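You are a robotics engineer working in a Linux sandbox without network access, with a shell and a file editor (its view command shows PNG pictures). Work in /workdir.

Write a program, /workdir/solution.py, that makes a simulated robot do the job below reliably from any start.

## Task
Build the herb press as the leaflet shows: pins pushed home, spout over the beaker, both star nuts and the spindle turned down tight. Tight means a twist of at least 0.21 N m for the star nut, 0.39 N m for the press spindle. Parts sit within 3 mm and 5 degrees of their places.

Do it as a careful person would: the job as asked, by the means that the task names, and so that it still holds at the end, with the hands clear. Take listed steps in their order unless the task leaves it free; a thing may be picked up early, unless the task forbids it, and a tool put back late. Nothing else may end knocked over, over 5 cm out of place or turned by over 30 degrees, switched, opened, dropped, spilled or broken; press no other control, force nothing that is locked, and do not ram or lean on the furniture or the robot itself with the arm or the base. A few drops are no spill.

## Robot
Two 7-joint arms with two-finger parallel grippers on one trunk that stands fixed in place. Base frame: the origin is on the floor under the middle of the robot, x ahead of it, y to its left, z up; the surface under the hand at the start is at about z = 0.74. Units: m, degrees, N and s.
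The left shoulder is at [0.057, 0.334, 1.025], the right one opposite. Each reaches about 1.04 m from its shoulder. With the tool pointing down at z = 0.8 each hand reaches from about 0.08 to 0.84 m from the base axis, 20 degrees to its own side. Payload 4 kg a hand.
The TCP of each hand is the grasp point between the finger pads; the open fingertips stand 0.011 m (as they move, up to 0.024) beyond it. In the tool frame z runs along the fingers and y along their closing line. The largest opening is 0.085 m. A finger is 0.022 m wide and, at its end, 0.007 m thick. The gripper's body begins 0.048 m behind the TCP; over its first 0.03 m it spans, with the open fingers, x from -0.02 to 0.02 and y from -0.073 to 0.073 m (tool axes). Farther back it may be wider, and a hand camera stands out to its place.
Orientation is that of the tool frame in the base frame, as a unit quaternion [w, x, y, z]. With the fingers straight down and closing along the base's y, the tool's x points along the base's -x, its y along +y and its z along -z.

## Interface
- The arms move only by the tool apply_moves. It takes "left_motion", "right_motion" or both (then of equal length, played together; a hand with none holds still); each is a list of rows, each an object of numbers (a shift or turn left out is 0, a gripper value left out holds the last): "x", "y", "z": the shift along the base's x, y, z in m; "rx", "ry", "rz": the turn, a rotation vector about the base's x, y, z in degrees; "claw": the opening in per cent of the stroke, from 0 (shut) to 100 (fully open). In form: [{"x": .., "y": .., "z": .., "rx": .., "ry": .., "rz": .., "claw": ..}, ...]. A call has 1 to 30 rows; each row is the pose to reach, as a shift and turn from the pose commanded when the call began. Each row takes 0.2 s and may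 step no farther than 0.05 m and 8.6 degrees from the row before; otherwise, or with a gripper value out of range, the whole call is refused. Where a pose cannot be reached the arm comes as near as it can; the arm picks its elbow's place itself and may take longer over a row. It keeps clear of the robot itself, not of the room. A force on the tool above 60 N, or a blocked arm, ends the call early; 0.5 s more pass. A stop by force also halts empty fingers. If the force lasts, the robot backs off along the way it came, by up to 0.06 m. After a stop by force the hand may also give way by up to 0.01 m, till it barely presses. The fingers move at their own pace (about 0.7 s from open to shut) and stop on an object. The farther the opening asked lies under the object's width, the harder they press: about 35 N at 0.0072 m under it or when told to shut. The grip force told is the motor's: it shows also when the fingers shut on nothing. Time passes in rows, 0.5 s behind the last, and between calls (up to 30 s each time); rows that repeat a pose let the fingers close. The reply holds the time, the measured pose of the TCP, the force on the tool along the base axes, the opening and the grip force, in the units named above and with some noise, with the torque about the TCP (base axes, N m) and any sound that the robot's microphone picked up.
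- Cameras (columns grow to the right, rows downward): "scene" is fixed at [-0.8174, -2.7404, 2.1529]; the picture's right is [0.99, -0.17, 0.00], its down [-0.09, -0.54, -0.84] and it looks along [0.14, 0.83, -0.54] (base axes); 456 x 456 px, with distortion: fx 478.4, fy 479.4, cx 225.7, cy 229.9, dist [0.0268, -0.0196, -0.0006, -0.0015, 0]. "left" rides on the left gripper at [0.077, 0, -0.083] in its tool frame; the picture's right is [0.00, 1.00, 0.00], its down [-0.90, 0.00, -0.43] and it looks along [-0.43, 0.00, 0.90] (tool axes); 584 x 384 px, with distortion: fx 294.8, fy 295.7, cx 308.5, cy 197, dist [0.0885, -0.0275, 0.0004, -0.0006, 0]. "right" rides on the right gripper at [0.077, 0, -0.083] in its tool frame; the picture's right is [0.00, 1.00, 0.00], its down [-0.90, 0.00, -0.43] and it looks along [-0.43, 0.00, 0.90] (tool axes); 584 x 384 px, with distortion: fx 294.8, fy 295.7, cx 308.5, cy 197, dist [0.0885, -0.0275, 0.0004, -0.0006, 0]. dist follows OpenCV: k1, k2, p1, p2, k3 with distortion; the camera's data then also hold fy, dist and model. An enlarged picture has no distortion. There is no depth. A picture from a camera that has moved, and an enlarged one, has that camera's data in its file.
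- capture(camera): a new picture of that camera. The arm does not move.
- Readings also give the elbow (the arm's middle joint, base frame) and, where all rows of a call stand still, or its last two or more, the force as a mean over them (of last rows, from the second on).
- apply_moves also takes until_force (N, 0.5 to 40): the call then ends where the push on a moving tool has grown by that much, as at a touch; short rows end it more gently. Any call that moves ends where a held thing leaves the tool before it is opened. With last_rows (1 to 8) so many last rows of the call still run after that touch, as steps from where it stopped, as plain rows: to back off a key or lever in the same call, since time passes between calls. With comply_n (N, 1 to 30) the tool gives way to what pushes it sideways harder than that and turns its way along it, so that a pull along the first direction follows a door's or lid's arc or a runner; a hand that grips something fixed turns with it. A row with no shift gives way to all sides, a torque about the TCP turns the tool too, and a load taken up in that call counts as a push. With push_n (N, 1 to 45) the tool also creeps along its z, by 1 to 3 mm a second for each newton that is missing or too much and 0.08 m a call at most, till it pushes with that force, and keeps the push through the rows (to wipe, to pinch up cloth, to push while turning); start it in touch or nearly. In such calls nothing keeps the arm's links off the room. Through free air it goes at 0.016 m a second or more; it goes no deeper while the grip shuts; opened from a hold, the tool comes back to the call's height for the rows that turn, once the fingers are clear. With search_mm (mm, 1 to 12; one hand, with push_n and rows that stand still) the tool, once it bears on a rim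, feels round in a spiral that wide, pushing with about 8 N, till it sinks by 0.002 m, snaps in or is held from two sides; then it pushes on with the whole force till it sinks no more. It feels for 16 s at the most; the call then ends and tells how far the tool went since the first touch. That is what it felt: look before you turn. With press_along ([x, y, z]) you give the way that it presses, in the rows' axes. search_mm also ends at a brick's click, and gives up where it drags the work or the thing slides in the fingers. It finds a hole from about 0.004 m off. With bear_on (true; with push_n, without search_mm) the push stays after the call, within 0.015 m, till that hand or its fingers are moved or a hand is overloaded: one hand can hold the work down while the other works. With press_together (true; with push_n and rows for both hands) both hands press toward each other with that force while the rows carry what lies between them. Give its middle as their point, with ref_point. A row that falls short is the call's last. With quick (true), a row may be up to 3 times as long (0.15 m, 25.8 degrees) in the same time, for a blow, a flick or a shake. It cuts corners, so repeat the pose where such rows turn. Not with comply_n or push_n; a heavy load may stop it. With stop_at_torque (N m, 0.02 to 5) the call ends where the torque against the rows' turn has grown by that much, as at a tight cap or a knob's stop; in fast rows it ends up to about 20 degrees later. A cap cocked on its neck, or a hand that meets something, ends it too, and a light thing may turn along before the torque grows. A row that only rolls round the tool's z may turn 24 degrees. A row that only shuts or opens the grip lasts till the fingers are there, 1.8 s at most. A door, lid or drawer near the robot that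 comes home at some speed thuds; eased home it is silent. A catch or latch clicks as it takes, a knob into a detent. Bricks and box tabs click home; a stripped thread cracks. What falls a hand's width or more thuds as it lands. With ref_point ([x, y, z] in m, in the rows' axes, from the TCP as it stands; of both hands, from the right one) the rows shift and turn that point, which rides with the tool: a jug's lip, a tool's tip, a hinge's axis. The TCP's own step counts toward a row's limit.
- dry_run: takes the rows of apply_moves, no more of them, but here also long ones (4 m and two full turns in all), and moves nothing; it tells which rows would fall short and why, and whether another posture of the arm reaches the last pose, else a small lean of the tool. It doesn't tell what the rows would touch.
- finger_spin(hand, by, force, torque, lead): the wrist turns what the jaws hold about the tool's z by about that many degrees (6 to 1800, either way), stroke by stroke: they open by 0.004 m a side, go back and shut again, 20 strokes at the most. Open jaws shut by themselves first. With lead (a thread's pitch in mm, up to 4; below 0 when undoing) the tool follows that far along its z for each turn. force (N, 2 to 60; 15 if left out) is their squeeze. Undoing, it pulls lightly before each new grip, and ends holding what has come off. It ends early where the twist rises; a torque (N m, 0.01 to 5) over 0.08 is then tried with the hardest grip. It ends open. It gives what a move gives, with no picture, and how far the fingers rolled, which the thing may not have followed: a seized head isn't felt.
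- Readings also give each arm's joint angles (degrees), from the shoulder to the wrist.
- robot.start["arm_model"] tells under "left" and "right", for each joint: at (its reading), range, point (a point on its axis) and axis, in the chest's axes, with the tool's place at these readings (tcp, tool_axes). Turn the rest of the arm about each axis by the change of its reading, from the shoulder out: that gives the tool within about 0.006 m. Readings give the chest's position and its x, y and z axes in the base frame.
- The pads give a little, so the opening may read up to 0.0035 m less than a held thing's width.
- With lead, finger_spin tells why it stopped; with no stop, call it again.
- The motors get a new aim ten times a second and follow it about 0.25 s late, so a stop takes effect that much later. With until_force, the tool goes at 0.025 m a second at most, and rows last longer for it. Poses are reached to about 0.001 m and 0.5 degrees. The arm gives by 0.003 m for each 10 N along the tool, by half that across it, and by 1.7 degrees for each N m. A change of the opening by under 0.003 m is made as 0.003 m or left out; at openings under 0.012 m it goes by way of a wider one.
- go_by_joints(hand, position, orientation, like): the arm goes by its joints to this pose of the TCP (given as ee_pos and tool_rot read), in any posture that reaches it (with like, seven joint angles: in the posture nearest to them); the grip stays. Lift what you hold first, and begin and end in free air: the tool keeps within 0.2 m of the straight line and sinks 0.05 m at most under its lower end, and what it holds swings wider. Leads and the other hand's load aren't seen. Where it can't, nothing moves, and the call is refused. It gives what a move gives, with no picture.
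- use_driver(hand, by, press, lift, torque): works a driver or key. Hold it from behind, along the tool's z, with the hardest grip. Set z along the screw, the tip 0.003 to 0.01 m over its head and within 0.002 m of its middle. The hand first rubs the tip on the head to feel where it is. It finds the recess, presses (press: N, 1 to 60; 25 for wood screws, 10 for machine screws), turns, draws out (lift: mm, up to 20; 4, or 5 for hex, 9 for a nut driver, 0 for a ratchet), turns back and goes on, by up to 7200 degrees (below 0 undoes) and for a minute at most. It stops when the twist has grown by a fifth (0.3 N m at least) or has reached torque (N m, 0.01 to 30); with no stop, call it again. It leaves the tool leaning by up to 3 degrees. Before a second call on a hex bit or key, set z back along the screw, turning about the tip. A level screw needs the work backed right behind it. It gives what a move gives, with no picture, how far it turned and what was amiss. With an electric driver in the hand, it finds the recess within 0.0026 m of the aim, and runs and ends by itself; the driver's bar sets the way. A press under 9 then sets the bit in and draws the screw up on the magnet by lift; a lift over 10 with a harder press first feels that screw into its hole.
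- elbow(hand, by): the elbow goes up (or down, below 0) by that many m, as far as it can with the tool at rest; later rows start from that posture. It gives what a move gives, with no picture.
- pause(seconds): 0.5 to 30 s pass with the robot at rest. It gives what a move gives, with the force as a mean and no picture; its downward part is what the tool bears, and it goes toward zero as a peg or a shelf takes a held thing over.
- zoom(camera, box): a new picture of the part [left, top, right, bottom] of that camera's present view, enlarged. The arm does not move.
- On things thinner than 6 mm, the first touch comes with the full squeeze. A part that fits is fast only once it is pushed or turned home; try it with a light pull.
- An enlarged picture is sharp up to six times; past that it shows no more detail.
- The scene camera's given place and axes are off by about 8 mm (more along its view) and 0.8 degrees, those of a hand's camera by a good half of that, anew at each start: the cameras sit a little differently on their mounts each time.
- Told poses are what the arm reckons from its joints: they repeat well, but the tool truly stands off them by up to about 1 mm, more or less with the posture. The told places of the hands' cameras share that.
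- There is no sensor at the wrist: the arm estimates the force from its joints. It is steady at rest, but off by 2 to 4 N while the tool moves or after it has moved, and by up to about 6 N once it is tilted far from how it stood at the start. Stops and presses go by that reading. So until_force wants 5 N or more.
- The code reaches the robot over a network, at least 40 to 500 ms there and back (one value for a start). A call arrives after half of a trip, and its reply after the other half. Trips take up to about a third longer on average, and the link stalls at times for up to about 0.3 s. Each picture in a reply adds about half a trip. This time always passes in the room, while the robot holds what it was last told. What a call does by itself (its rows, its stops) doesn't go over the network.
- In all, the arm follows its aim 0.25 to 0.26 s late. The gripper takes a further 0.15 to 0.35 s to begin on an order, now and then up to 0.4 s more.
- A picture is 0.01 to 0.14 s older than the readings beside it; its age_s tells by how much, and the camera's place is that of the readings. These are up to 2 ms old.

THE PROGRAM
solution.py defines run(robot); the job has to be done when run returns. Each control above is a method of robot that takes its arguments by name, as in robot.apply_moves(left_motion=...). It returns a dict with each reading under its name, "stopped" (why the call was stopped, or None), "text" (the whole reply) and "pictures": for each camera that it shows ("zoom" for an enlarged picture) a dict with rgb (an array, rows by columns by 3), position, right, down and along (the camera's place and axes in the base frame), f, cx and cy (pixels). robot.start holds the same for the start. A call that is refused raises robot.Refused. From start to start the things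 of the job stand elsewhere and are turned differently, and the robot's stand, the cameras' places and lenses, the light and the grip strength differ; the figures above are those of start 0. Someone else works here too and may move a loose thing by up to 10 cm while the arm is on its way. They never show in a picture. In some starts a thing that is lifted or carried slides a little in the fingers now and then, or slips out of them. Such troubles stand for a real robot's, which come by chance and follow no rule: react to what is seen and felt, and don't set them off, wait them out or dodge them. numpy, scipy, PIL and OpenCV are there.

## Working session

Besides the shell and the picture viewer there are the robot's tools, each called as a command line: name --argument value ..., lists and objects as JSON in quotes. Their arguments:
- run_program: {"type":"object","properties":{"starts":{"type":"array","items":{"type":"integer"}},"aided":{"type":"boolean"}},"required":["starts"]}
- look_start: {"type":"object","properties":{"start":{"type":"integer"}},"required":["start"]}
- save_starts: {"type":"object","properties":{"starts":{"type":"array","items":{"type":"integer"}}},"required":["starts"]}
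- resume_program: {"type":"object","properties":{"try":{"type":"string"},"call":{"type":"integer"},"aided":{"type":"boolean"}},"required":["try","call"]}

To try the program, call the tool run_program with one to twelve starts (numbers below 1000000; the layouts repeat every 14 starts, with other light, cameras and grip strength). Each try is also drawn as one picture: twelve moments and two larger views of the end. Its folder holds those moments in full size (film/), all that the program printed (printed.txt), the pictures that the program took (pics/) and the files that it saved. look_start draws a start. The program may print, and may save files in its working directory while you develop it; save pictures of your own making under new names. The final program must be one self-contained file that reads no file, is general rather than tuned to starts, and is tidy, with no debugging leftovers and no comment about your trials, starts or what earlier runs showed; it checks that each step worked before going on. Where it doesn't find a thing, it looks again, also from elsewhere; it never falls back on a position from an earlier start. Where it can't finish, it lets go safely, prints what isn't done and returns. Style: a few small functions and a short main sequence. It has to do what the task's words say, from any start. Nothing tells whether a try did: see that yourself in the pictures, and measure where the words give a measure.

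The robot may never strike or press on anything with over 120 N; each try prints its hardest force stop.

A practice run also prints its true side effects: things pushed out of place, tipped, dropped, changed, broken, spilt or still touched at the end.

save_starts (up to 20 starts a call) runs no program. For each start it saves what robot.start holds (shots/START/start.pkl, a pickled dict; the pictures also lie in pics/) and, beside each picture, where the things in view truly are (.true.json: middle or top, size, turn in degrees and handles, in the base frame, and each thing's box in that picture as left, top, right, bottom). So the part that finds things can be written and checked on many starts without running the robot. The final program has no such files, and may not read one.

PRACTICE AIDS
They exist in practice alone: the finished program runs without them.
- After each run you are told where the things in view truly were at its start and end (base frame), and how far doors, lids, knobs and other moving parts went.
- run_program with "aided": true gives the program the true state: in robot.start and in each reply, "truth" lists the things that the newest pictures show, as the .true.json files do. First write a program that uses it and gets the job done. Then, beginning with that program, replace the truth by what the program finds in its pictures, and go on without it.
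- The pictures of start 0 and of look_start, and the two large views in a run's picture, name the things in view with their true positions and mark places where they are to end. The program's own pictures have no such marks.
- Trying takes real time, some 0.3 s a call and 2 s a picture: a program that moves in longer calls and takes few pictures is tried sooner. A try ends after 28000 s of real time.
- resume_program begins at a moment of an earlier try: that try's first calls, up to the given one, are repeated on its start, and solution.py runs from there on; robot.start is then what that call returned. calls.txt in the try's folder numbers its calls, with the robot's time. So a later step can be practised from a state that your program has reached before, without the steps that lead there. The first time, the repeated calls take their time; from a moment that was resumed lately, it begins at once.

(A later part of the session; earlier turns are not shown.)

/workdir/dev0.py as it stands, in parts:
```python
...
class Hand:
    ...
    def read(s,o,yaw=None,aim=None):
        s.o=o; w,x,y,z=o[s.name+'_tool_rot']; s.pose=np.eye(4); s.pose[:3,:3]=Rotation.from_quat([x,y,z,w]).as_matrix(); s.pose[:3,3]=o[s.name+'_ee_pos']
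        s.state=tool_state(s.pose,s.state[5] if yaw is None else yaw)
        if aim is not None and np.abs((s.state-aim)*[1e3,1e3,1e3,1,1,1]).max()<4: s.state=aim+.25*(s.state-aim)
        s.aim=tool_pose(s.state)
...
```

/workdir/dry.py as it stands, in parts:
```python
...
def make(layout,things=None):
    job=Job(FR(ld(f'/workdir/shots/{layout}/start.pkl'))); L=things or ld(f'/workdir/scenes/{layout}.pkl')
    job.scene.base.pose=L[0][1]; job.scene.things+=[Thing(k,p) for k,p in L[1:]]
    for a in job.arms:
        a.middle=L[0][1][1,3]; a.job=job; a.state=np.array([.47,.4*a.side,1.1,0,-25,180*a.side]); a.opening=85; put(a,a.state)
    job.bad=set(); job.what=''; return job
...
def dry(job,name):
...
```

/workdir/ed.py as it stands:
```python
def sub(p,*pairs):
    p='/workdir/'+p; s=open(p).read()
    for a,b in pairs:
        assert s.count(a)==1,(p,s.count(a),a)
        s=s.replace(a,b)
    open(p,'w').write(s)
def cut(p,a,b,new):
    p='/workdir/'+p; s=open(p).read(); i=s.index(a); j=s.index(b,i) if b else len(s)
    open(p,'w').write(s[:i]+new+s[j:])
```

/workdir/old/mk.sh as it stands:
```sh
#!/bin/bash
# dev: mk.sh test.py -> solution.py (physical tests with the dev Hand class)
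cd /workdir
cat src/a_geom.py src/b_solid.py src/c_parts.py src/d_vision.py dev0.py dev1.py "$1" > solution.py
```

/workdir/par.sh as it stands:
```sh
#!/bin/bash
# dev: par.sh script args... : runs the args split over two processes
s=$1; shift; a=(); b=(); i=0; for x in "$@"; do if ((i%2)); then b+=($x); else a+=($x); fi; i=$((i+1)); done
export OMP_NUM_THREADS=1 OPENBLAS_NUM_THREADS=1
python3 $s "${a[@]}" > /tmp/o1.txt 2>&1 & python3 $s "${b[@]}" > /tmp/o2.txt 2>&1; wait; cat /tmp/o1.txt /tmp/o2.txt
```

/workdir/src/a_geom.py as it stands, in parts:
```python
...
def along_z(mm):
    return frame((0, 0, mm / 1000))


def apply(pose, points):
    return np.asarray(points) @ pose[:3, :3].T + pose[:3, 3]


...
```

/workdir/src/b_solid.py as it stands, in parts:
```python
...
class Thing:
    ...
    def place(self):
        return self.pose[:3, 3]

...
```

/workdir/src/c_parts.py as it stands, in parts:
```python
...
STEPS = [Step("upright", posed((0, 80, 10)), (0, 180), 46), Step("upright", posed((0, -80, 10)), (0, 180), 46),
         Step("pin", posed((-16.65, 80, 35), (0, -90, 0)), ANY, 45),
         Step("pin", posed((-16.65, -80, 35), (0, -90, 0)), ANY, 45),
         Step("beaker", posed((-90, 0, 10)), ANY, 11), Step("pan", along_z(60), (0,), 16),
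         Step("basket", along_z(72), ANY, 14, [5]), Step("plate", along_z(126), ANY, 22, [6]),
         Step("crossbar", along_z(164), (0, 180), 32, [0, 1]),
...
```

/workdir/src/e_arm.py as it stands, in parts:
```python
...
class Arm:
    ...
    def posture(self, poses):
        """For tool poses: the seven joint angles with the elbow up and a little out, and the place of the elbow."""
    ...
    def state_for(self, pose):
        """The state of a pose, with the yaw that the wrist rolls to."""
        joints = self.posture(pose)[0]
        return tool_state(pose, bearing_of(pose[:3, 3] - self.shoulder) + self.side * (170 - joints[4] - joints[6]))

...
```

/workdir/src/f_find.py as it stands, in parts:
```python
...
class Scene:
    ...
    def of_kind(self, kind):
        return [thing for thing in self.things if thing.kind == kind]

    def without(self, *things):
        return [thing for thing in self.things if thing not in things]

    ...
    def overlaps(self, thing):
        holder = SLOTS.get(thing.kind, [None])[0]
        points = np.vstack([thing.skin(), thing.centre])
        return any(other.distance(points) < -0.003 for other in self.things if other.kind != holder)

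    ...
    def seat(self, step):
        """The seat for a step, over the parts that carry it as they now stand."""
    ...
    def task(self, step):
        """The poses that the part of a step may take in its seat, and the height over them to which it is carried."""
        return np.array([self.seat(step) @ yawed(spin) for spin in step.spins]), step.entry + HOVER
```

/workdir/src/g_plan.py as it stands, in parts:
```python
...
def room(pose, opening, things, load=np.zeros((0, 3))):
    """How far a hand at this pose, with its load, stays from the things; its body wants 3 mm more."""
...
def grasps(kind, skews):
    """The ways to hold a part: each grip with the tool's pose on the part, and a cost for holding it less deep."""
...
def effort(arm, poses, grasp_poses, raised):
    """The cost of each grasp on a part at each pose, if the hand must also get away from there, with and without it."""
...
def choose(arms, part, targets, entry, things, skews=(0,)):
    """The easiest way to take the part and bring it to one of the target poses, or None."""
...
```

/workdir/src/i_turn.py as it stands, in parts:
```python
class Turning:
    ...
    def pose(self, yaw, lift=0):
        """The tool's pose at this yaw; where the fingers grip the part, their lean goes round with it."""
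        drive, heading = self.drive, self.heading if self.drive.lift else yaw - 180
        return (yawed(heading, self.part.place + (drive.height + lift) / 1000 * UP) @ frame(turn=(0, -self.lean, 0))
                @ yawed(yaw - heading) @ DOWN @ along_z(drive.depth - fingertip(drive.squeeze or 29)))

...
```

```bash
cd /workdir && python3 - <<'EOF'
from ed import *
sub('src/f_find.py',('thing.centre])','apply(thing.pose, thing.body[0].pose[:3, 3])])'))
EOF
cat > /tmp/q1.py <<'EOF'
exec(open('/workdir/dry.py').read().split("if __name__")[0])
for L in sys.argv[1:]:
  job=make(int(L)); S=job.scene
  for k in (0,1): S.of_kind('upright')[k].pose=S.seat(STEPS[k])
  for k in (2,3):
    for part in S.of_kind('pin'):
        p=choose(job.arms,part,*S.task(STEPS[k]),S.things)
        print(L,k,(part.place[:2]*1000).round(),p and (p.arm.name,round(p.cost,1),*[(p.arm.state_for(x@p.grasp)[3:].round(),p.arm.posture(x@p.grasp)[0][3:].round()) for x in (part.pose,p.target)]))
EOF
./par.sh /tmp/q1.py 0 1 2 3 4 5 6 7 8 9 10 11 12 13 | sed -e 's/array//g; s/np.float64//g; s/\. */ /g'
```

```text
0 2 [ 471 -278 ] ('right', (7 0), (([ -5 , -14 , -19 ]), ([130 ,  88 ,  51 ,  64 ])), (([  0 , -15 ,   0 ]), ([ 52 ,  42 ,  63 , 110 ])))
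0 2 [ 453 -331 ] ('right', (7 6), (([ -5 , -14 , -19 ]), ([135 ,  92 ,  51 ,  67 ])), (([  0 , -15 ,   0 ]), ([ 52 ,  42 ,  63 , 110 ])))
0 3 [ 471 -278 ] ('right', (5 0), (([   0 ,    0 , -199 ]), ([116 ,  53 ,  44 , -77 ])), (([  30 ,    0 , -180 ]), ([ 88 ,  -6 ,  32 , -15 ])))
0 3 [ 453 -331 ] ('right', (5 1), (([   0 ,    0 , -199 ]), ([120 ,  57 ,  45 , -75 ])), (([  30 ,    0 , -180 ]), ([ 88 ,  -6 ,  32 , -15 ])))
2 2 [ 556 -286 ] ('right', (8 2), (([  11 ,  -17 , -146 ]), ([118 ,  73 ,  24 , -29 ])), (([  14 ,  -20 , -183 ]), ([ 67 ,  47 ,  39 , -77 ])))
2 2 [ 587 -333 ] ('right', (8 2), (([  11 ,  -17 , -146 ]), ([111 ,  54 ,  23 ,  -5 ])), (([  14 ,  -20 , -183 ]), ([ 67 ,  47 ,  39 , -77 ])))
2 3 [ 556 -286 ] ('right', (4 1), (([  -0 ,    0 , -146 ]), ([99 , 38 , 46 , -2 ])), (([  30 ,    0 , -180 ]), ([ 76 ,  -5 ,  40 , -14 ])))
2 3 [ 587 -333 ] ('right', (4 1), (([  -0 ,    0 , -146 ]), ([92 , 34 , 49 ,  8 ])), (([  30 ,    0 , -180 ]), ([ 76 ,  -5 ,  40 , -14 ])))
4 2 [ 449 -334 ] ('right', (6 8), (([ -9 , -12 , -38 ]), ([132 ,  86 ,  55 ,  49 ])), (([  0 , -15 ,   0 ]), ([74 , 47 , 54 , 99 ])))
4 2 [ 414 -378 ] ('right', (7 7), (([ -9 , -12 , -39 ]), ([139 ,  91 ,  55 ,  48 ])), (([  0 , -15 ,   0 ]), ([74 , 47 , 54 , 99 ])))
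4 3 [ 449 -334 ] ('right', (5 8), (([  -6 ,   -8 , -218 ]), ([ 128 ,   78 ,   50 , -120 ])), (([  15 ,  -10 , -181 ]), ([105 ,  51 ,  28 , -75 ])))
4 3 [ 414 -378 ] ('right', (6 6), (([  -6 ,   -8 , -219 ]), ([ 135 ,   83 ,   52 , -121 ])), (([  15 ,  -10 , -181 ]), ([105 ,  51 ,  28 , -75 ])))
6 2 [ 467 -370 ] ('right', (7 7), (([   1 ,  -10 , -175 ]), ([128 ,  78 ,  40 , -61 ])), (([ -15 ,  -10 , -179 ]), ([ 50 ,  44 ,  76 , -58 ])))
6 2 [ 473 -425 ] ('right', (8 3), (([   1 ,  -10 , -175 ]), ([124 ,  73 ,  37 , -47 ])), (([ -15 ,  -10 , -179 ]), ([ 50 ,  44 ,  76 , -58 ])))
6 3 [ 467 -370 ] ('right', (4 0), (([  -0 ,    0 , -175 ]), ([117 ,  55 ,  45 , -41 ])), (([  30 ,    0 , -180 ]), ([83 , -7 , 43 ,  1 ])))
6 3 [ 473 -425 ] ('right', (4 0), (([  -0 ,    0 , -175 ]), ([114 ,  52 ,  44 , -29 ])), (([  30 ,    0 , -180 ]), ([83 , -7 , 43 ,  1 ])))
8 2 [ 429 -349 ] ('right', (8 0), (([  -1 ,  -10 , -184 ]), ([135 ,  85 ,  45 , -85 ])), (([ -15 ,  -10 , -179 ]), ([ 62 ,  45 ,  72 , -66 ])))
8 2 [ 426 -405 ] ('right', (9 6), (([  -1 ,  -10 , -184 ]), ([134 ,  84 ,  43 , -73 ])), (([ -15 ,  -10 , -179 ]), ([ 62 ,  45 ,  72 , -66 ])))
8 3 [ 429 -349 ] ('right', (4 9), (([   0 ,    0 , -184 ]), ([124 ,  61 ,  45 , -61 ])), (([  30 ,    0 , -180 ]), ([95 , -8 , 36 ,  2 ])))
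8 3 [ 426 -405 ] ('right', (5 3), (([   0 ,    0 , -184 ]), ([124 ,  61 ,  45 , -51 ])), (([  30 ,    0 , -180 ]), ([95 , -8 , 36 ,  2 ])))
10 2 [ 524 -344 ] ('right', (7 9), (([  6 , -14 ,  25 ]), ([120 ,  72 ,  31 , 147 ])), (([  0 , -15 ,   0 ]), ([ 52 ,  40 ,  60 , 123 ])))
10 2 [ 548 -395 ] ('right', (9 5), (([   8 ,  -18 , -155 ]), ([118 ,  70 ,  24 , -22 ])), (([  14 ,  -20 , -183 ]), ([ 74 ,  45 ,  33 , -67 ])))
10 3 [ 524 -344 ] ('right', (3 8), (([  -0 ,    0 , -155 ]), ([106 ,  44 ,  45 , -12 ])), (([  30 ,    0 , -180 ]), ([69 , -6 , 49 , -5 ])))
10 3 [ 548 -395 ] ('right', (3 8), (([  -0 ,    0 , -155 ]), ([100 ,  39 ,  46 ,   1 ])), (([  30 ,    0 , -180 ]), ([69 , -6 , 49 , -5 ])))
12 2 [ 469 -202 ] ('right', (6 2), (([ -5 , -14 , -20 ]), ([125 ,  82 ,  51 ,  58 ])), (([  0 , -15 ,   0 ]), ([ 65 ,  44 ,  57 , 107 ])))
12 2 [ 450 -255 ] ('right', (6 9), (([ -5 , -14 , -20 ]), ([132 ,  88 ,  53 ,  57 ])), (([  0 , -15 ,   0 ]), ([ 65 ,  44 ,  57 , 107 ])))
12 3 [ 469 -202 ] ('right', (4 9), (([   0 ,    0 , -200 ]), ([112 ,  50 ,  44 , -85 ])), (([  30 ,    0 , -180 ]), ([91 , -7 , 33 , -9 ])))
12 3 [ 450 -255 ] ('right', (5 0), (([   0 ,    0 , -200 ]), ([119 ,  56 ,  45 , -86 ])), (([  30 ,    0 , -180 ]), ([91 , -7 , 33 , -9 ])))
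1 2 [ 413 -261 ] None
1 2 [ 421 -316 ] None
1 3 [ 413 -261 ] ('right', (5 5), (([  -0 ,    0 , -173 ]), ([126 ,  63 ,  46 , -67 ])), (([  30 ,    0 , -180 ]), ([ 87 ,  -6 ,  32 , -15 ])))
1 3 [ 421 -316 ] ('right', (5 4), (([  -0 ,    0 , -174 ]), ([126 ,  63 ,  46 , -58 ])), (([  30 ,    0 , -180 ]), ([ 87 ,  -6 ,  32 , -15 ])))
3 2 [ 589 -398 ] ('right', (5 7), (([ -4 , -15 , -14 ]), ([110 ,  70 ,  36 , 111 ])), (([ -0 , -15 ,  -0 ]), ([ 62 ,  42 ,  55 , 122 ])))
3 2 [ 576 -453 ] ('right', (5 8), (([ -4 , -15 , -14 ]), ([110 ,  69 ,  35 , 118 ])), (([ -0 , -15 ,  -0 ]), ([ 62 ,  42 ,  55 , 122 ])))
3 3 [ 589 -398 ] ('right', (3 8), (([   0 ,    0 , -194 ]), ([ 92 ,  34 ,  49 , -34 ])), (([  30 ,   -0 , -180 ]), ([70 , -6 , 51 , -0 ])))
3 3 [ 576 -453 ] ('right', (3 8), (([   0 ,    0 , -194 ]), ([ 92 ,  34 ,  48 , -29 ])), (([  30 ,   -0 , -180 ]), ([70 , -6 , 51 , -0 ])))
5 2 [ 499 -301 ] ('right', (6 5), (([   2 ,  -10 , -167 ]), ([122 ,  72 ,  38 , -57 ])), (([ -15 ,  -10 , -179 ]), ([ 62 ,  45 ,  72 , -66 ])))
5 2 [ 511 -356 ] ('right', (6 3), (([   2 ,  -10 , -168 ]), ([119 ,  68 ,  37 , -44 ])), (([ -15 ,  -10 , -179 ]), ([ 62 ,  45 ,  72 , -66 ])))
5 3 [ 499 -301 ] ('right', (4 4), (([  -0 ,    0 , -167 ]), ([111 ,  49 ,  45 , -36 ])), (([  30 ,    0 , -180 ]), ([95 , -8 , 36 ,  2 ])))
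5 3 [ 511 -356 ] ('right', (4 4), (([  -0 ,    0 , -168 ]), ([108 ,  47 ,  45 , -26 ])), (([  30 ,    0 , -180 ]), ([95 , -8 , 36 ,  2 ])))
7 2 [ 620 -337 ] ('right', (5 9), (([  1 , -20 ,   4 ]), ([110 ,  77 ,  30 , 118 ])), (([  0 , -20 ,   0 ]), ([ 60 ,  49 ,  56 , 107 ])))
7 2 [ 624 -393 ] ('right', (6 3), (([  1 , -20 ,   4 ]), ([108 ,  71 ,  27 , 131 ])), (([  0 , -20 ,   0 ]), ([ 60 ,  49 ,  56 , 107 ])))
7 3 [ 620 -337 ] ('right', (4 1), (([  -0 ,    0 , -176 ]), ([ 85 ,  32 ,  52 , -20 ])), (([  30 ,    0 , -180 ]), ([80 , -6 , 40 , -9 ])))
7 3 [ 624 -393 ] ('right', (4 1), (([  -0 ,    0 , -176 ]), ([ 84 ,  32 ,  53 , -13 ])), (([  30 ,    0 , -180 ]), ([80 , -6 , 40 , -9 ])))
9 2 [ 393 -248 ] ('right', (8 2), (([  -1 ,  -10 , -188 ]), ([ 138 ,   86 ,   50 , -114 ])), (([ -15 ,  -10 , -179 ]), ([ 61 ,  44 ,  74 , -71 ])))
9 2 [ 385 -304 ] None
9 3 [ 393 -248 ] ('right', (6 4), (([   0 ,    0 , -188 ]), ([129 ,  65 ,  46 , -89 ])), (([  30 ,    0 , -180 ]), ([104 ,  -1 ,  27 , -10 ])))
9 3 [ 385 -304 ] ('right', (6 7), (([   0 ,    0 , -188 ]), ([132 ,  68 ,  47 , -83 ])), (([  30 ,    0 , -180 ]), ([104 ,  -1 ,  27 , -10 ])))
11 2 [ 421 -394 ] ('right', (9 5), (([  -0 ,  -10 , -182 ]), ([135 ,  85 ,  43 , -74 ])), (([ -15 ,  -10 , -179 ]), ([ 62 ,  45 ,  72 , -66 ])))
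11 2 [ 419 -450 ] None
11 3 [ 421 -394 ] ('right', (5 3), (([   0 ,    0 , -182 ]), ([125 ,  62 ,  45 , -53 ])), (([  30 ,   -0 , -180 ]), ([95 , -8 , 36 ,  2 ])))
11 3 [ 419 -450 ] ('right', (6 1), (([   0 ,    0 , -182 ]), ([123 ,  60 ,  45 , -41 ])), (([  30 ,   -0 , -180 ]), ([95 , -8 , 36 ,  2 ])))
13 2 [ 566 -271 ] ('right', (6 5), (([  1 , -20 ,   3 ]), ([120 ,  91 ,  38 ,  94 ])), (([  0 , -20 ,   0 ]), ([ 48 ,  46 ,  60 , 117 ])))
13 2 [ 568 -327 ] ('right', (6 5), (([  1 , -20 ,   2 ]), ([120 ,  91 ,  35 , 101 ])), (([  0 , -20 ,   0 ]), ([ 48 ,  46 ,  60 , 117 ])))
13 3 [ 566 -271 ] ('right', (3 8), (([  -0 ,    0 , -177 ]), ([ 97 ,  36 ,  47 , -34 ])), (([  30 ,    0 , -180 ]), ([66 , -6 , 48 , -9 ])))
13 3 [ 568 -327 ] ('right', (3 8), (([  -0 ,    0 , -178 ]), ([ 97 ,  36 ,  47 , -28 ])), (([  30 ,    0 , -180 ]), ([66 , -6 , 48 , -9 ])))
```

```bash
cd /workdir && cat > /tmp/q2.py <<'EOF'
exec(open('/workdir/dry.py').read().split("if __name__")[0])
job=make(1); S=job.scene; a=job.arms[1]
for k in (0,1): S.of_kind('upright')[k].pose=S.seat(STEPS[k])
grips,poses,costs=grasps('pin',(0,)); part=S.of_kind('pin')[0]; T,e=S.task(STEPS[2]); others=S.without(part)
p=effort(a,part.pose[None],poses,(along_z(45)@part.pose)[None])[0]; t=effort(a,T,poses,T@along_z(e))
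for g in range(len(poses)):
    q=a.state_for(part.pose@poses[g])
    if np.hypot(*q[3:5])>28 or costs[g]>0: continue
    r=[min(room(x@poses[g]@along_z(-b),18+11,others) for b in (0,20,45)) if np.isfinite(t[k,g]) else -1 for k,x in enumerate(T)]; k=np.argmax(r)
    if r[k]>0: print(q[3:].round(),p[g].round(1),[a.posture(x)[0][3:].round() for x in (part.pose@poses[g],part.pose@poses[g]@along_z(-70))],'pick room %.1f'%(1000*min(room(part.pose@poses[g]@along_z(-b),38,S.things) for b in (0,20,45))),'place room %.1f'%(r[k]*1000),a.state_for(T[k]@poses[g])[3:].round(),t[k,g].round(1))
EOF
python3 /tmp/q2.py | sed -e 's/array//g; s/np.float64//g'
```

```text
[  3. -25.   7.] inf [([152., 122.,  57.,  51.]), ([154., 101.,  49.,  62.])] pick room 2.4 place room 7.6 [  0. -25.   0.] 1.8
[  3. -20.   7.] inf [([147., 111.,  51.,  63.]), ([147.,  88.,  47.,  78.])] pick room 3.2 place room 7.5 [  0. -20.   0.] 1.3
[  2. -15.   7.] inf [([142.,  99.,  47.,  76.]), ([141.,  77.,  47.,  92.])] pick room 4.0 place room 1.1 [  0. -15.   0.] 1.0
[   3.  -25. -173.] inf [([ 152.,  122.,   57., -129.]), ([ 154.,  101.,   49., -118.])] pick room 2.4 place room 5.7 [ -14.  -25. -177.] 4.5
[   3.  -20. -173.] inf [([ 147.,  111.,   51., -117.]), ([ 147.,   88.,   47., -102.])] pick room 3.2 place room 4.2 [ -14.  -20. -177.] 4.9
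[-12. -22.  10.] inf [([143.,  98.,  67.,  60.]), ([143.,  81.,  67.,  67.])] pick room -1.5 place room 7.5 [  0. -20.   0.] 1.3
[-13. -17.   9.] 3.4 [([139.,  91.,  64.,  70.]), ([137.,  75.,  67.,  78.])] pick room -0.8 place room 1.1 [  0. -15.   0.] 1.0
[ -12.  -22. -170.] inf [([ 143.,   98.,   67., -120.]), ([ 143.,   81.,   67., -113.])] pick room -1.5 place room 4.2 [ -14.  -20. -177.] 4.9
[  17.  -18. -175.] inf [([ 146.,  123.,   31., -112.]), ([146.,  89.,  24., -81.])] pick room -3.4 place room 4.2 [ -14.  -20. -177.] 4.9
[ 16. -13.   5.] inf [([141., 102.,  28.,  88.]), ([140.,  68.,  28., 119.])] pick room -2.5 place room 1.1 [  0. -15.   0.] 1.0
[ 17. -18.   5.] inf [([146., 123.,  31.,  68.]), ([146.,  89.,  24.,  99.])] pick room -3.4 place room 7.5 [  0. -20.   0.] 1.3
```

```bash
cd /workdir && ls && wc -l src/*.py && cat mk.sh
```

```text
__pycache__
dev0.py
dev1.py
dev_log.py
devlib.py
dry.py
ed.py
hdr.py
lg.sh
mk.sh
mont.py
mounts.pkl
old
par.sh
pics
runs
scenes
sf.py
shots
solution.py
src
start0
t
v
   77 src/a_geom.py
  131 src/b_solid.py
  100 src/c_parts.py
  140 src/d_vision.py
  150 src/e_arm.py
  137 src/f_find.py
  135 src/g_plan.py
  209 src/h_job.py
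  110 src/i_turn.py
 1189 total
#!/bin/bash
# dev: mk.sh [extra files] -> solution.py = src + extras
cd /workdir
cat src/*.py "$@" > solution.py
python3 -m py_compile solution.py && wc -l solution.py
```

```bash
cd /workdir && cat src/a_geom.py src/b_solid.py src/c_parts.py
```

```text
from bisect import insort
from collections import Counter, namedtuple
from contextlib import suppress
from functools import lru_cache
from itertools import islice, product

import cv2
import numpy as np
from numpy.linalg import inv as inverse
from scipy import ndimage
from scipy.spatial.transform import Rotation

TABLE = 0.74
UP = np.array([0.0, 0.0, 1.0])


def frame(pos=(0, 0, 0), turn=(0, 0, 0)):
    """A pose as a 4 x 4 matrix, from a place and a rotation vector in degrees."""
    pose = np.eye(4)
    pose[:3, :3] = cv2.Rodrigues(np.radians(np.asarray(turn, float)))[0]
    pose[:3, 3] = pos
    return pose


def yawed(yaw, pos=(0, 0, 0)):
    return frame(pos, (0, 0, yaw))


def along_z(mm):
    return frame((0, 0, mm / 1000))


def apply(pose, points):
    return np.asarray(points) @ pose[:3, :3].T + pose[:3, 3]


def turn_of(pose):
    return Rotation.from_matrix(pose[:3, :3]).as_rotvec(degrees=True)


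def bearing_of(vectors):
    return np.degrees(np.arctan2(vectors[..., 1], vectors[..., 0]))


def yaw_of(pose):
    return bearing_of(pose[:3, 0])


def tilt_of(pose):
    return np.degrees(np.arccos(np.clip(pose[..., 2, 2], -1, 1)))


def wrap(angle, period=360):
    return (angle + period / 2) % period - period / 2


def dot(vectors, others):
    return (vectors * others).sum(axis=-1)


def unit(vectors):
    return vectors / np.maximum(np.linalg.norm(vectors, axis=-1, keepdims=True), 1e-12)


DOWN = frame(turn=(0, 180, 0))


def tool_pose(state):
    """The pose for a state: x, y, z, the lean as a turn about x and y, and the yaw."""
    return frame(state[:3], (state[3], state[4], 0)) @ yawed(state[5]) @ DOWN


def tool_state(pose, near_yaw=0.0):
    axis = np.cross(-UP, pose[:3, 2])
    lean = unit(axis) * np.degrees(np.arctan2(np.linalg.norm(axis), -pose[2, 2]))
    yaw = yaw_of(frame(turn=-lean) @ pose @ DOWN)
    return np.r_[pose[:3, 3], lean[:2], near_yaw + wrap(yaw - near_yaw)]


class Solid:
    """A box, or a cylinder along its own z. Sizes are in mm. A flat one is only a mark to be seen."""

    def __init__(self, size, at, turn=(0, 0, 0), bore=0, lobes=0, rims=(-1, 1), clear=False):
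        self.round = len(size) == 2
        self.half = np.array([size[0], size[-2], size[-1]]) / 2000
        self.pose = frame(np.array(at) / 1000, turn)
        self.back = inverse(self.pose)
        self.bore, self.lobes, self.rims, self.clear = bore / 2000, lobes / 1000, rims, clear
        self.mark, self.extent = size[-1] == 0, np.abs(self.pose[:3, :3]) @ self.half

    def distance(self, points):
        p = apply(self.back, points)
        gaps = np.abs(p) - self.half
        if self.round:
            radius = np.hypot(p[:, 0], p[:, 1])
            wall = np.maximum(radius - self.half[0], self.bore - radius if self.bore else -1)
            gaps = np.c_[wall, gaps[:, 2]]
        return np.linalg.norm(np.maximum(gaps, 0), axis=1) + np.minimum(gaps.max(axis=1), 0)

    def hides(self, eye, points):
        """Which of the points it screens from the eye; a camera's own housing does not count."""
        start = apply(self.back, eye)
        way = apply(self.back, points) - start
        way[np.abs(way) < 1e-9] = 1e-9
        half = self.half - [self.lobes * 2, self.lobes * 2, 0] - 0.0003
        ends = np.array([(-half - start) / way, (half - start) / way])
        enter = np.maximum(ends.min(axis=0).max(axis=1), 0.03 / np.linalg.norm(way, axis=1))
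        leave = np.minimum(ends.max(axis=0).min(axis=1), 1)
        if not self.round:
            return enter < leave
        flat = (way[:, :2] ** 2).sum(axis=1)
        middle = -way[:, :2] @ start[:2] / flat
        miss = start[:2] @ start[:2] - middle ** 2 * flat
        outer, inner = (np.sqrt(np.maximum(r ** 2 - miss, 0) / flat) for r in (half[0], self.bore + 0.0003))
        enter, leave = np.maximum(enter, middle - outer), np.minimum(leave, middle + outer)
        through_bore = (self.bore > 0) & (enter >= middle - inner) & (leave <= middle + inner)
        return (enter < leave) & ~through_bore

    def edges(self, eye, step):
        """Points on its edges and on its outline as seen from the eye, with their directions."""
        curves = []
        radius, _, height = self.half
        if self.round:
            angle = np.linspace(0, 2 * np.pi, max(16, int(2 * np.pi * radius / step)) + 1)
            outer = radius - self.lobes * (1 - np.cos(6 * angle))
            rims = [(outer, height), (self.bore, height)] if 1 in self.rims else []
            rims += [(outer, -height)] if -1 in self.rims and height else []
            curves += [np.c_[r * np.cos(angle), r * np.sin(angle), 0 * angle + z] for r, z in rims if np.any(r)]
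            x, y, _ = apply(self.back, eye)
            if np.hypot(x, y) > 1.5 * radius and height and not self.lobes:
                for a in np.arctan2(y, x) + np.array([-1, 1]) * np.arccos(radius / np.hypot(x, y)):
                    ends = [[radius * np.cos(a), radius * np.sin(a), z] for z in (-height, height)]
                    curves.append(np.linspace(*ends, int(2 * height / step) + 3))
        elif self.rims:
            corners = {(x, y, z) for x in (-1, 1) for y in (-1, 1) for z in ((0,) if self.mark else (-1, 1))}
            for corner in sorted(corners):
                for axis in np.flatnonzero(np.array(corner) < 0):
                    start = corner * self.half
                    end = np.where(np.arange(3) == axis, -start, start)
                    curves.append(np.linspace(start, end, int(2 * self.half[axis] / step) + 3))
        points = np.vstack([(c[1:] + c[:-1]) / 2 for c in curves] + [np.zeros((0, 3))])
        ways = np.vstack([unit(np.diff(c, axis=0)) for c in curves] + [np.zeros((0, 3))])
        return apply(self.pose, points), ways @ self.pose[:3, :3].T

    @lru_cache(None)
    def skin(self, step):
        """Points all over its surface."""
        axes = [np.linspace(-h, h, int(np.ceil(2 * h / step)) + 1) for h in self.half]
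        grid = np.stack(np.meshgrid(*axes), axis=-1).reshape(-1, 3)
        grid = grid[np.isclose(np.abs(grid), self.half).any(axis=1)]
        if self.round:
            radius = np.maximum(np.hypot(grid[:, 0], grid[:, 1]), 1e-9)
            wanted = np.maximum(np.abs(grid[:, :2]).max(axis=1), self.bore)
            grid[:, :2] *= (wanted / radius)[:, None]
        return apply(self.pose, grid)


class Thing:
    """A rigid thing made of solids, at a pose."""

    def __init__(self, kind, pose, solids=None):
        self.kind, self.pose, self.solids = kind, pose, solids or SHAPES[kind]
        self.body = [s for s in self.solids if not s.mark]
        corners = np.array([s.pose[:3, 3] + sign * s.extent for s in self.body for sign in SIDES])
        self.middle, self.radius = (corners.min(axis=0) + corners.max(axis=0)) / 2, np.linalg.norm(np.ptp(corners, axis=0)) / 2

    @property
    def place(self):
        return self.pose[:3, 3]

    @property
    def centre(self):
        return apply(self.pose, self.middle)

    def distance(self, points, limit=0.02):
        """The least distance from the points to it, up to a limit."""
        points = points[np.square(points - self.centre) @ np.ones(3) < (self.radius + limit) ** 2]
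        points, gaps = (points - self.place) @ self.pose[:3, :3], [limit]
        for solid in self.body if len(points) else ():
            x, y, z = (np.abs(points - solid.pose[:3, 3]) < solid.extent + limit).T
            if len(near := points[x & y & z]):
                gaps.append(solid.distance(near).min())
        return min(gaps)

    def skin(self, step=0.004):
        return apply(self.pose, np.vstack([solid.skin(step) for solid in self.body]))

    def hides(self, eye, points):
        back = inverse(self.pose)
        eye, points = apply(back, eye), apply(back, points)
        return np.any([s.hides(eye, points) & (not s.clear) for s in self.body], axis=0)

    def edges(self, eye, step, others=()):
        """Its edge points that the eye can see and their directions, in its own frame."""
        points, ways = [], []
        for solid in self.solids:
            p, w = solid.edges(apply(inverse(self.pose), eye), step)
            keep = np.ones(len(p), bool)
            for other in self.body:
                if other is not solid and not solid.mark:
                    keep &= other.distance(p) > 0.0002
            points.append(p[keep])
            ways.append(w[keep])
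        points, ways = np.vstack(points), np.vstack(ways)
        for thing in (self, *others):
            seen = ~thing.hides(eye, apply(self.pose, points))
            points, ways = points[seen], ways[seen]
        return points, ways


ALONG_X, ALONG_Y = (0, 90, 0), (90, 0, 0)
SIDES = (1, -1)
SHAPES = {
    "base": [Solid((185, 210, 10), (-32.6, 0, 5)), Solid((59.8, 58), (0, 0, 39)),
             Solid((51.3, 0), (-90, 0, 14.3), bore=46.2)]
    + [solid for s in SIDES for solid in (Solid((33.3, 35.7, 40.3), (0, 80 * s, 30.15)),
                                          Solid((12.9, 20.9, 0), (0, 80 * s, 50.3)),
                                          Solid((8.8, 0), (-16.7, 80 * s, 35), ALONG_X))],
    "leaflet": [Solid((3, 420, 297), (-24, 0, 132.5), (0, 27, 0)), Solid((193, 420, 0), (0, 0, 2))],
    "rest": [Solid((80, 230, 40), (0, 0, 20)), Solid((17.7, 0), (0, -75, 40))],
    "cradle": [Solid((71, 100, 8), (0, 0, 4)), Solid((20, 100, 10.5), (25.5, 0, 13.25))],
    "pan": [Solid((119.2, 22.6), (0, 0, 22.7), bore=113.6), Solid((111, 11.8), (0, 0, 5.9), rims=()),
            Solid((108.5, 0), (0, 0, 13.4)), Solid((7.7, 32), (-74, 0, 14.3), ALONG_X, rims=())]
    + [Solid((5.2, 10, 4.8), apply(yawed(a), (41.4, 0, 14.5)), (0, 0, a)) for a in range(30, 360, 60)],
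    "basket": [Solid((75.6, 70), (0, 0, 35), bore=73), Solid((73, 54), (0, 0, 27), rims=())],
    "crossbar": [Solid((34, 200, 16), (0, 0, 8)), Solid((27.5, 0), (0, 0, 16), bore=17.3)]
    + [Solid((9.3, 0), (0, 80 * s, 16)) for s in SIDES],
    "upright": [Solid((12, 20, 154), (0, 0, 77)), Solid((8, 26), (0, 0, 167))],
    "spindle": [Solid((15.8, 67.2), (0, 0, 33.6)), Solid((25.8, 22), (0, 0, 78.2)),
                Solid((9, 87), (0, 0, 79.3), ALONG_Y, rims=())]
    + [Solid((15.6, 13), (0, 50 * s, 79.3), ALONG_Y, rims=()) for s in SIDES],
    "plate": [Solid((68.6, 5.5), (0, 0, 2.75)), Solid((24, 26), (0, 0, 18.5))],
    "pin": [Solid((17.9, 27), (0, 0, 13.7)), Solid((7.7, 39), (0, 0, -19.5))],
    "beaker": [Solid((42.8, 49), (0, 0, 24.5), bore=40, rims=(-1,), clear=True),
               Solid((46, 2), (0, 0, 50.3), bore=40, rims=(1,), clear=True)],
    "nut": [Solid((33, 12), (0, 0, 14), lobes=1.5), Solid((22, 8), (0, 0, 4)), Solid((8, 0), (0, 0, 20))],
}


def posed(mm, turn=(0, 0, 0)):
    return frame(np.array(mm) / 1000, turn)


# How things rest on the table, if not simply on their foot, and the places that the holders have for them.
LIES = {"spindle": [posed((0, 0, 14.4), (0, -85, 0)) @ along_z(-79.3), np.eye(4)], "upright": [], "pin": []}
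SLOTS = {"upright": ("rest", [posed((0, y, 8)) for y in (30, 85, -30, -85)]),
         "pin": ("cradle", [posed((-2, 28 * s, 17.3), (0, -90, 0)) for s in SIDES])}

# Things that look the same however they are turned, and the turns worth trying for those that nearly do.
TURNED = ("beaker", "basket", "plate", "pin")
SPINS = {"pan": range(0, 360, 10), "nut": (0, 20, -20), "spindle": (6, -6)}

# A grip: its point and width, and how far the fingertips go beyond the point (mm); the directions of the closing
# line round the part's axis and the tool's leans from that axis (degrees); the opening to ask for (mm).
Grip = namedtuple("Grip", "point width depth bearings leans squeeze cost", defaults=[(0, 12, 25, 35, 45), 0, 0])
ROUND = range(0, 180, 15)
GRIPS = {
    "upright": [Grip((0, 0, 130), 12, 16, [90]), Grip((0, 0, 130), 20, 16, [0]),
                Grip((0, 0, 169), 8, 10, ROUND, cost=3)],
    "pin": [Grip((0, 0, 19), 18, 4, ROUND, (90, 80, 75, 70, 65))],
    "beaker": [Grip((0, 0, 33), 42.8, 13, ROUND, squeeze=38.5)],
    "pan": [Grip((0, 58, 27), 4, 9, range(0, 360, 15))],
    "basket": [Grip((0, 0, 56), 75.6, 11, ROUND, squeeze=72)],
    "plate": [Grip((0, 0, 20), 24, 11, ROUND)],
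    "crossbar": [Grip((0, 0, 9), 34, 6.5, [90])],
    "nut": [Grip((0, 0, 14), 28.8, 10, [30, 90, 150])],
    "spindle": [Grip((0, 0, 39), 16, 4.5, ROUND, (35, 45, 55, 85)), Grip((0, 0, 79), 25.8, 10, [90])],
}

# A step of the leaflet: the part, its seat on the base, the turns about the seat's axis that it may have, the height
# over the seat from which it goes in (mm), the earlier steps whose parts carry it, and the length of its thread (mm).
Step = namedtuple("Step", "kind seat spins entry hosts thread", defaults=[(), 0])
ANY = tuple(range(0, 360, 15))
STEPS = [Step("upright", posed((0, 80, 10)), (0, 180), 46), Step("upright", posed((0, -80, 10)), (0, 180), 46),
         Step("pin", posed((-16.65, 80, 35), (0, -90, 0)), ANY, 45),
         Step("pin", posed((-16.65, -80, 35), (0, -90, 0)), ANY, 45),
         Step("beaker", posed((-90, 0, 10)), ANY, 11), Step("pan", along_z(60), (0,), 16),
         Step("basket", along_z(72), ANY, 14, [5]), Step("plate", along_z(126), ANY, 22, [6]),
         Step("crossbar", along_z(164), (0, 180), 32, [0, 1]),
         Step("nut", posed((0, 80, 187)), ANY, 9, [0], 7), Step("nut", posed((0, -80, 187)), ANY, 9, [1], 7),
         Step("spindle", along_z(170.3), ANY, 16, [8], 12)]
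NEEDED = Counter(["base", "leaflet", "rest", "cradle"] + [step.kind for step in STEPS])

# How a threaded part is turned: the thread's pitch, the height at which the fingers meet the part and how far they go
# beyond, their opening on the way back and on the stroke, and their lift between strokes (mm); the tool's yaw on the
# part, the period of that, the stroke and its idle first part (degrees); the twist to stop at and to end with (N m).
Drive = namedtuple("Drive", "pitch height depth opening squeeze lift phase period stroke slack stop twist")
DRIVES = {"nut": Drive(1.25, 14, 6, 42, 0, 0, 30, 60, 120, 0, 0.4, 0.45),
          "spindle": Drive(2, 79, 13, 50, 50, 38, 60, 180, 207, 27, 0.5, 0.75)}


def fingertip(opening):
    """How far the fingertips stand beyond the TCP at this opening, both in mm."""
    return np.sqrt(57.1 ** 2 - (opening / 2 - 5.7) ** 2) - 33.1


@lru_cache(None)
def gripper(opening):
    """The solids of a hand in the tool frame, the four of the fingers first."""
    half, tip = opening / 2, fingertip(opening)
    paired = [(-11, 11, half, half + 7, tip - 37.5, tip), (-11, 11, half + 7, half + 13, tip - 37.5, tip - 6),
              (-19.5, 19.5, half - 2, half + 31, tip - 55, tip - 38),
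              (-19.5, 19.5, half - 2, 52 + half / 2, -50, tip - 48), (-20, 20, 0, 62 + half / 4, -90, -47)]
    spans = [(x0, x1, s * y0, s * y1, z0, z1) for x0, x1, y0, y1, z0, z1 in paired for s in SIDES]
    spans += [(64, 97, -15, 15, -116, -84), (37, 70, -15, 15, -125, -95), (-54, -30, -18, 18, -120, -83),
              (34, 79, -47, 47, -166, -134)]
    boxes = [Solid(np.abs(np.diff(span)[::2]), np.reshape(span, (3, 2)).mean(axis=1)) for span in spans]
    return boxes + [Solid((78, 270), (0, 0, -225))]
```

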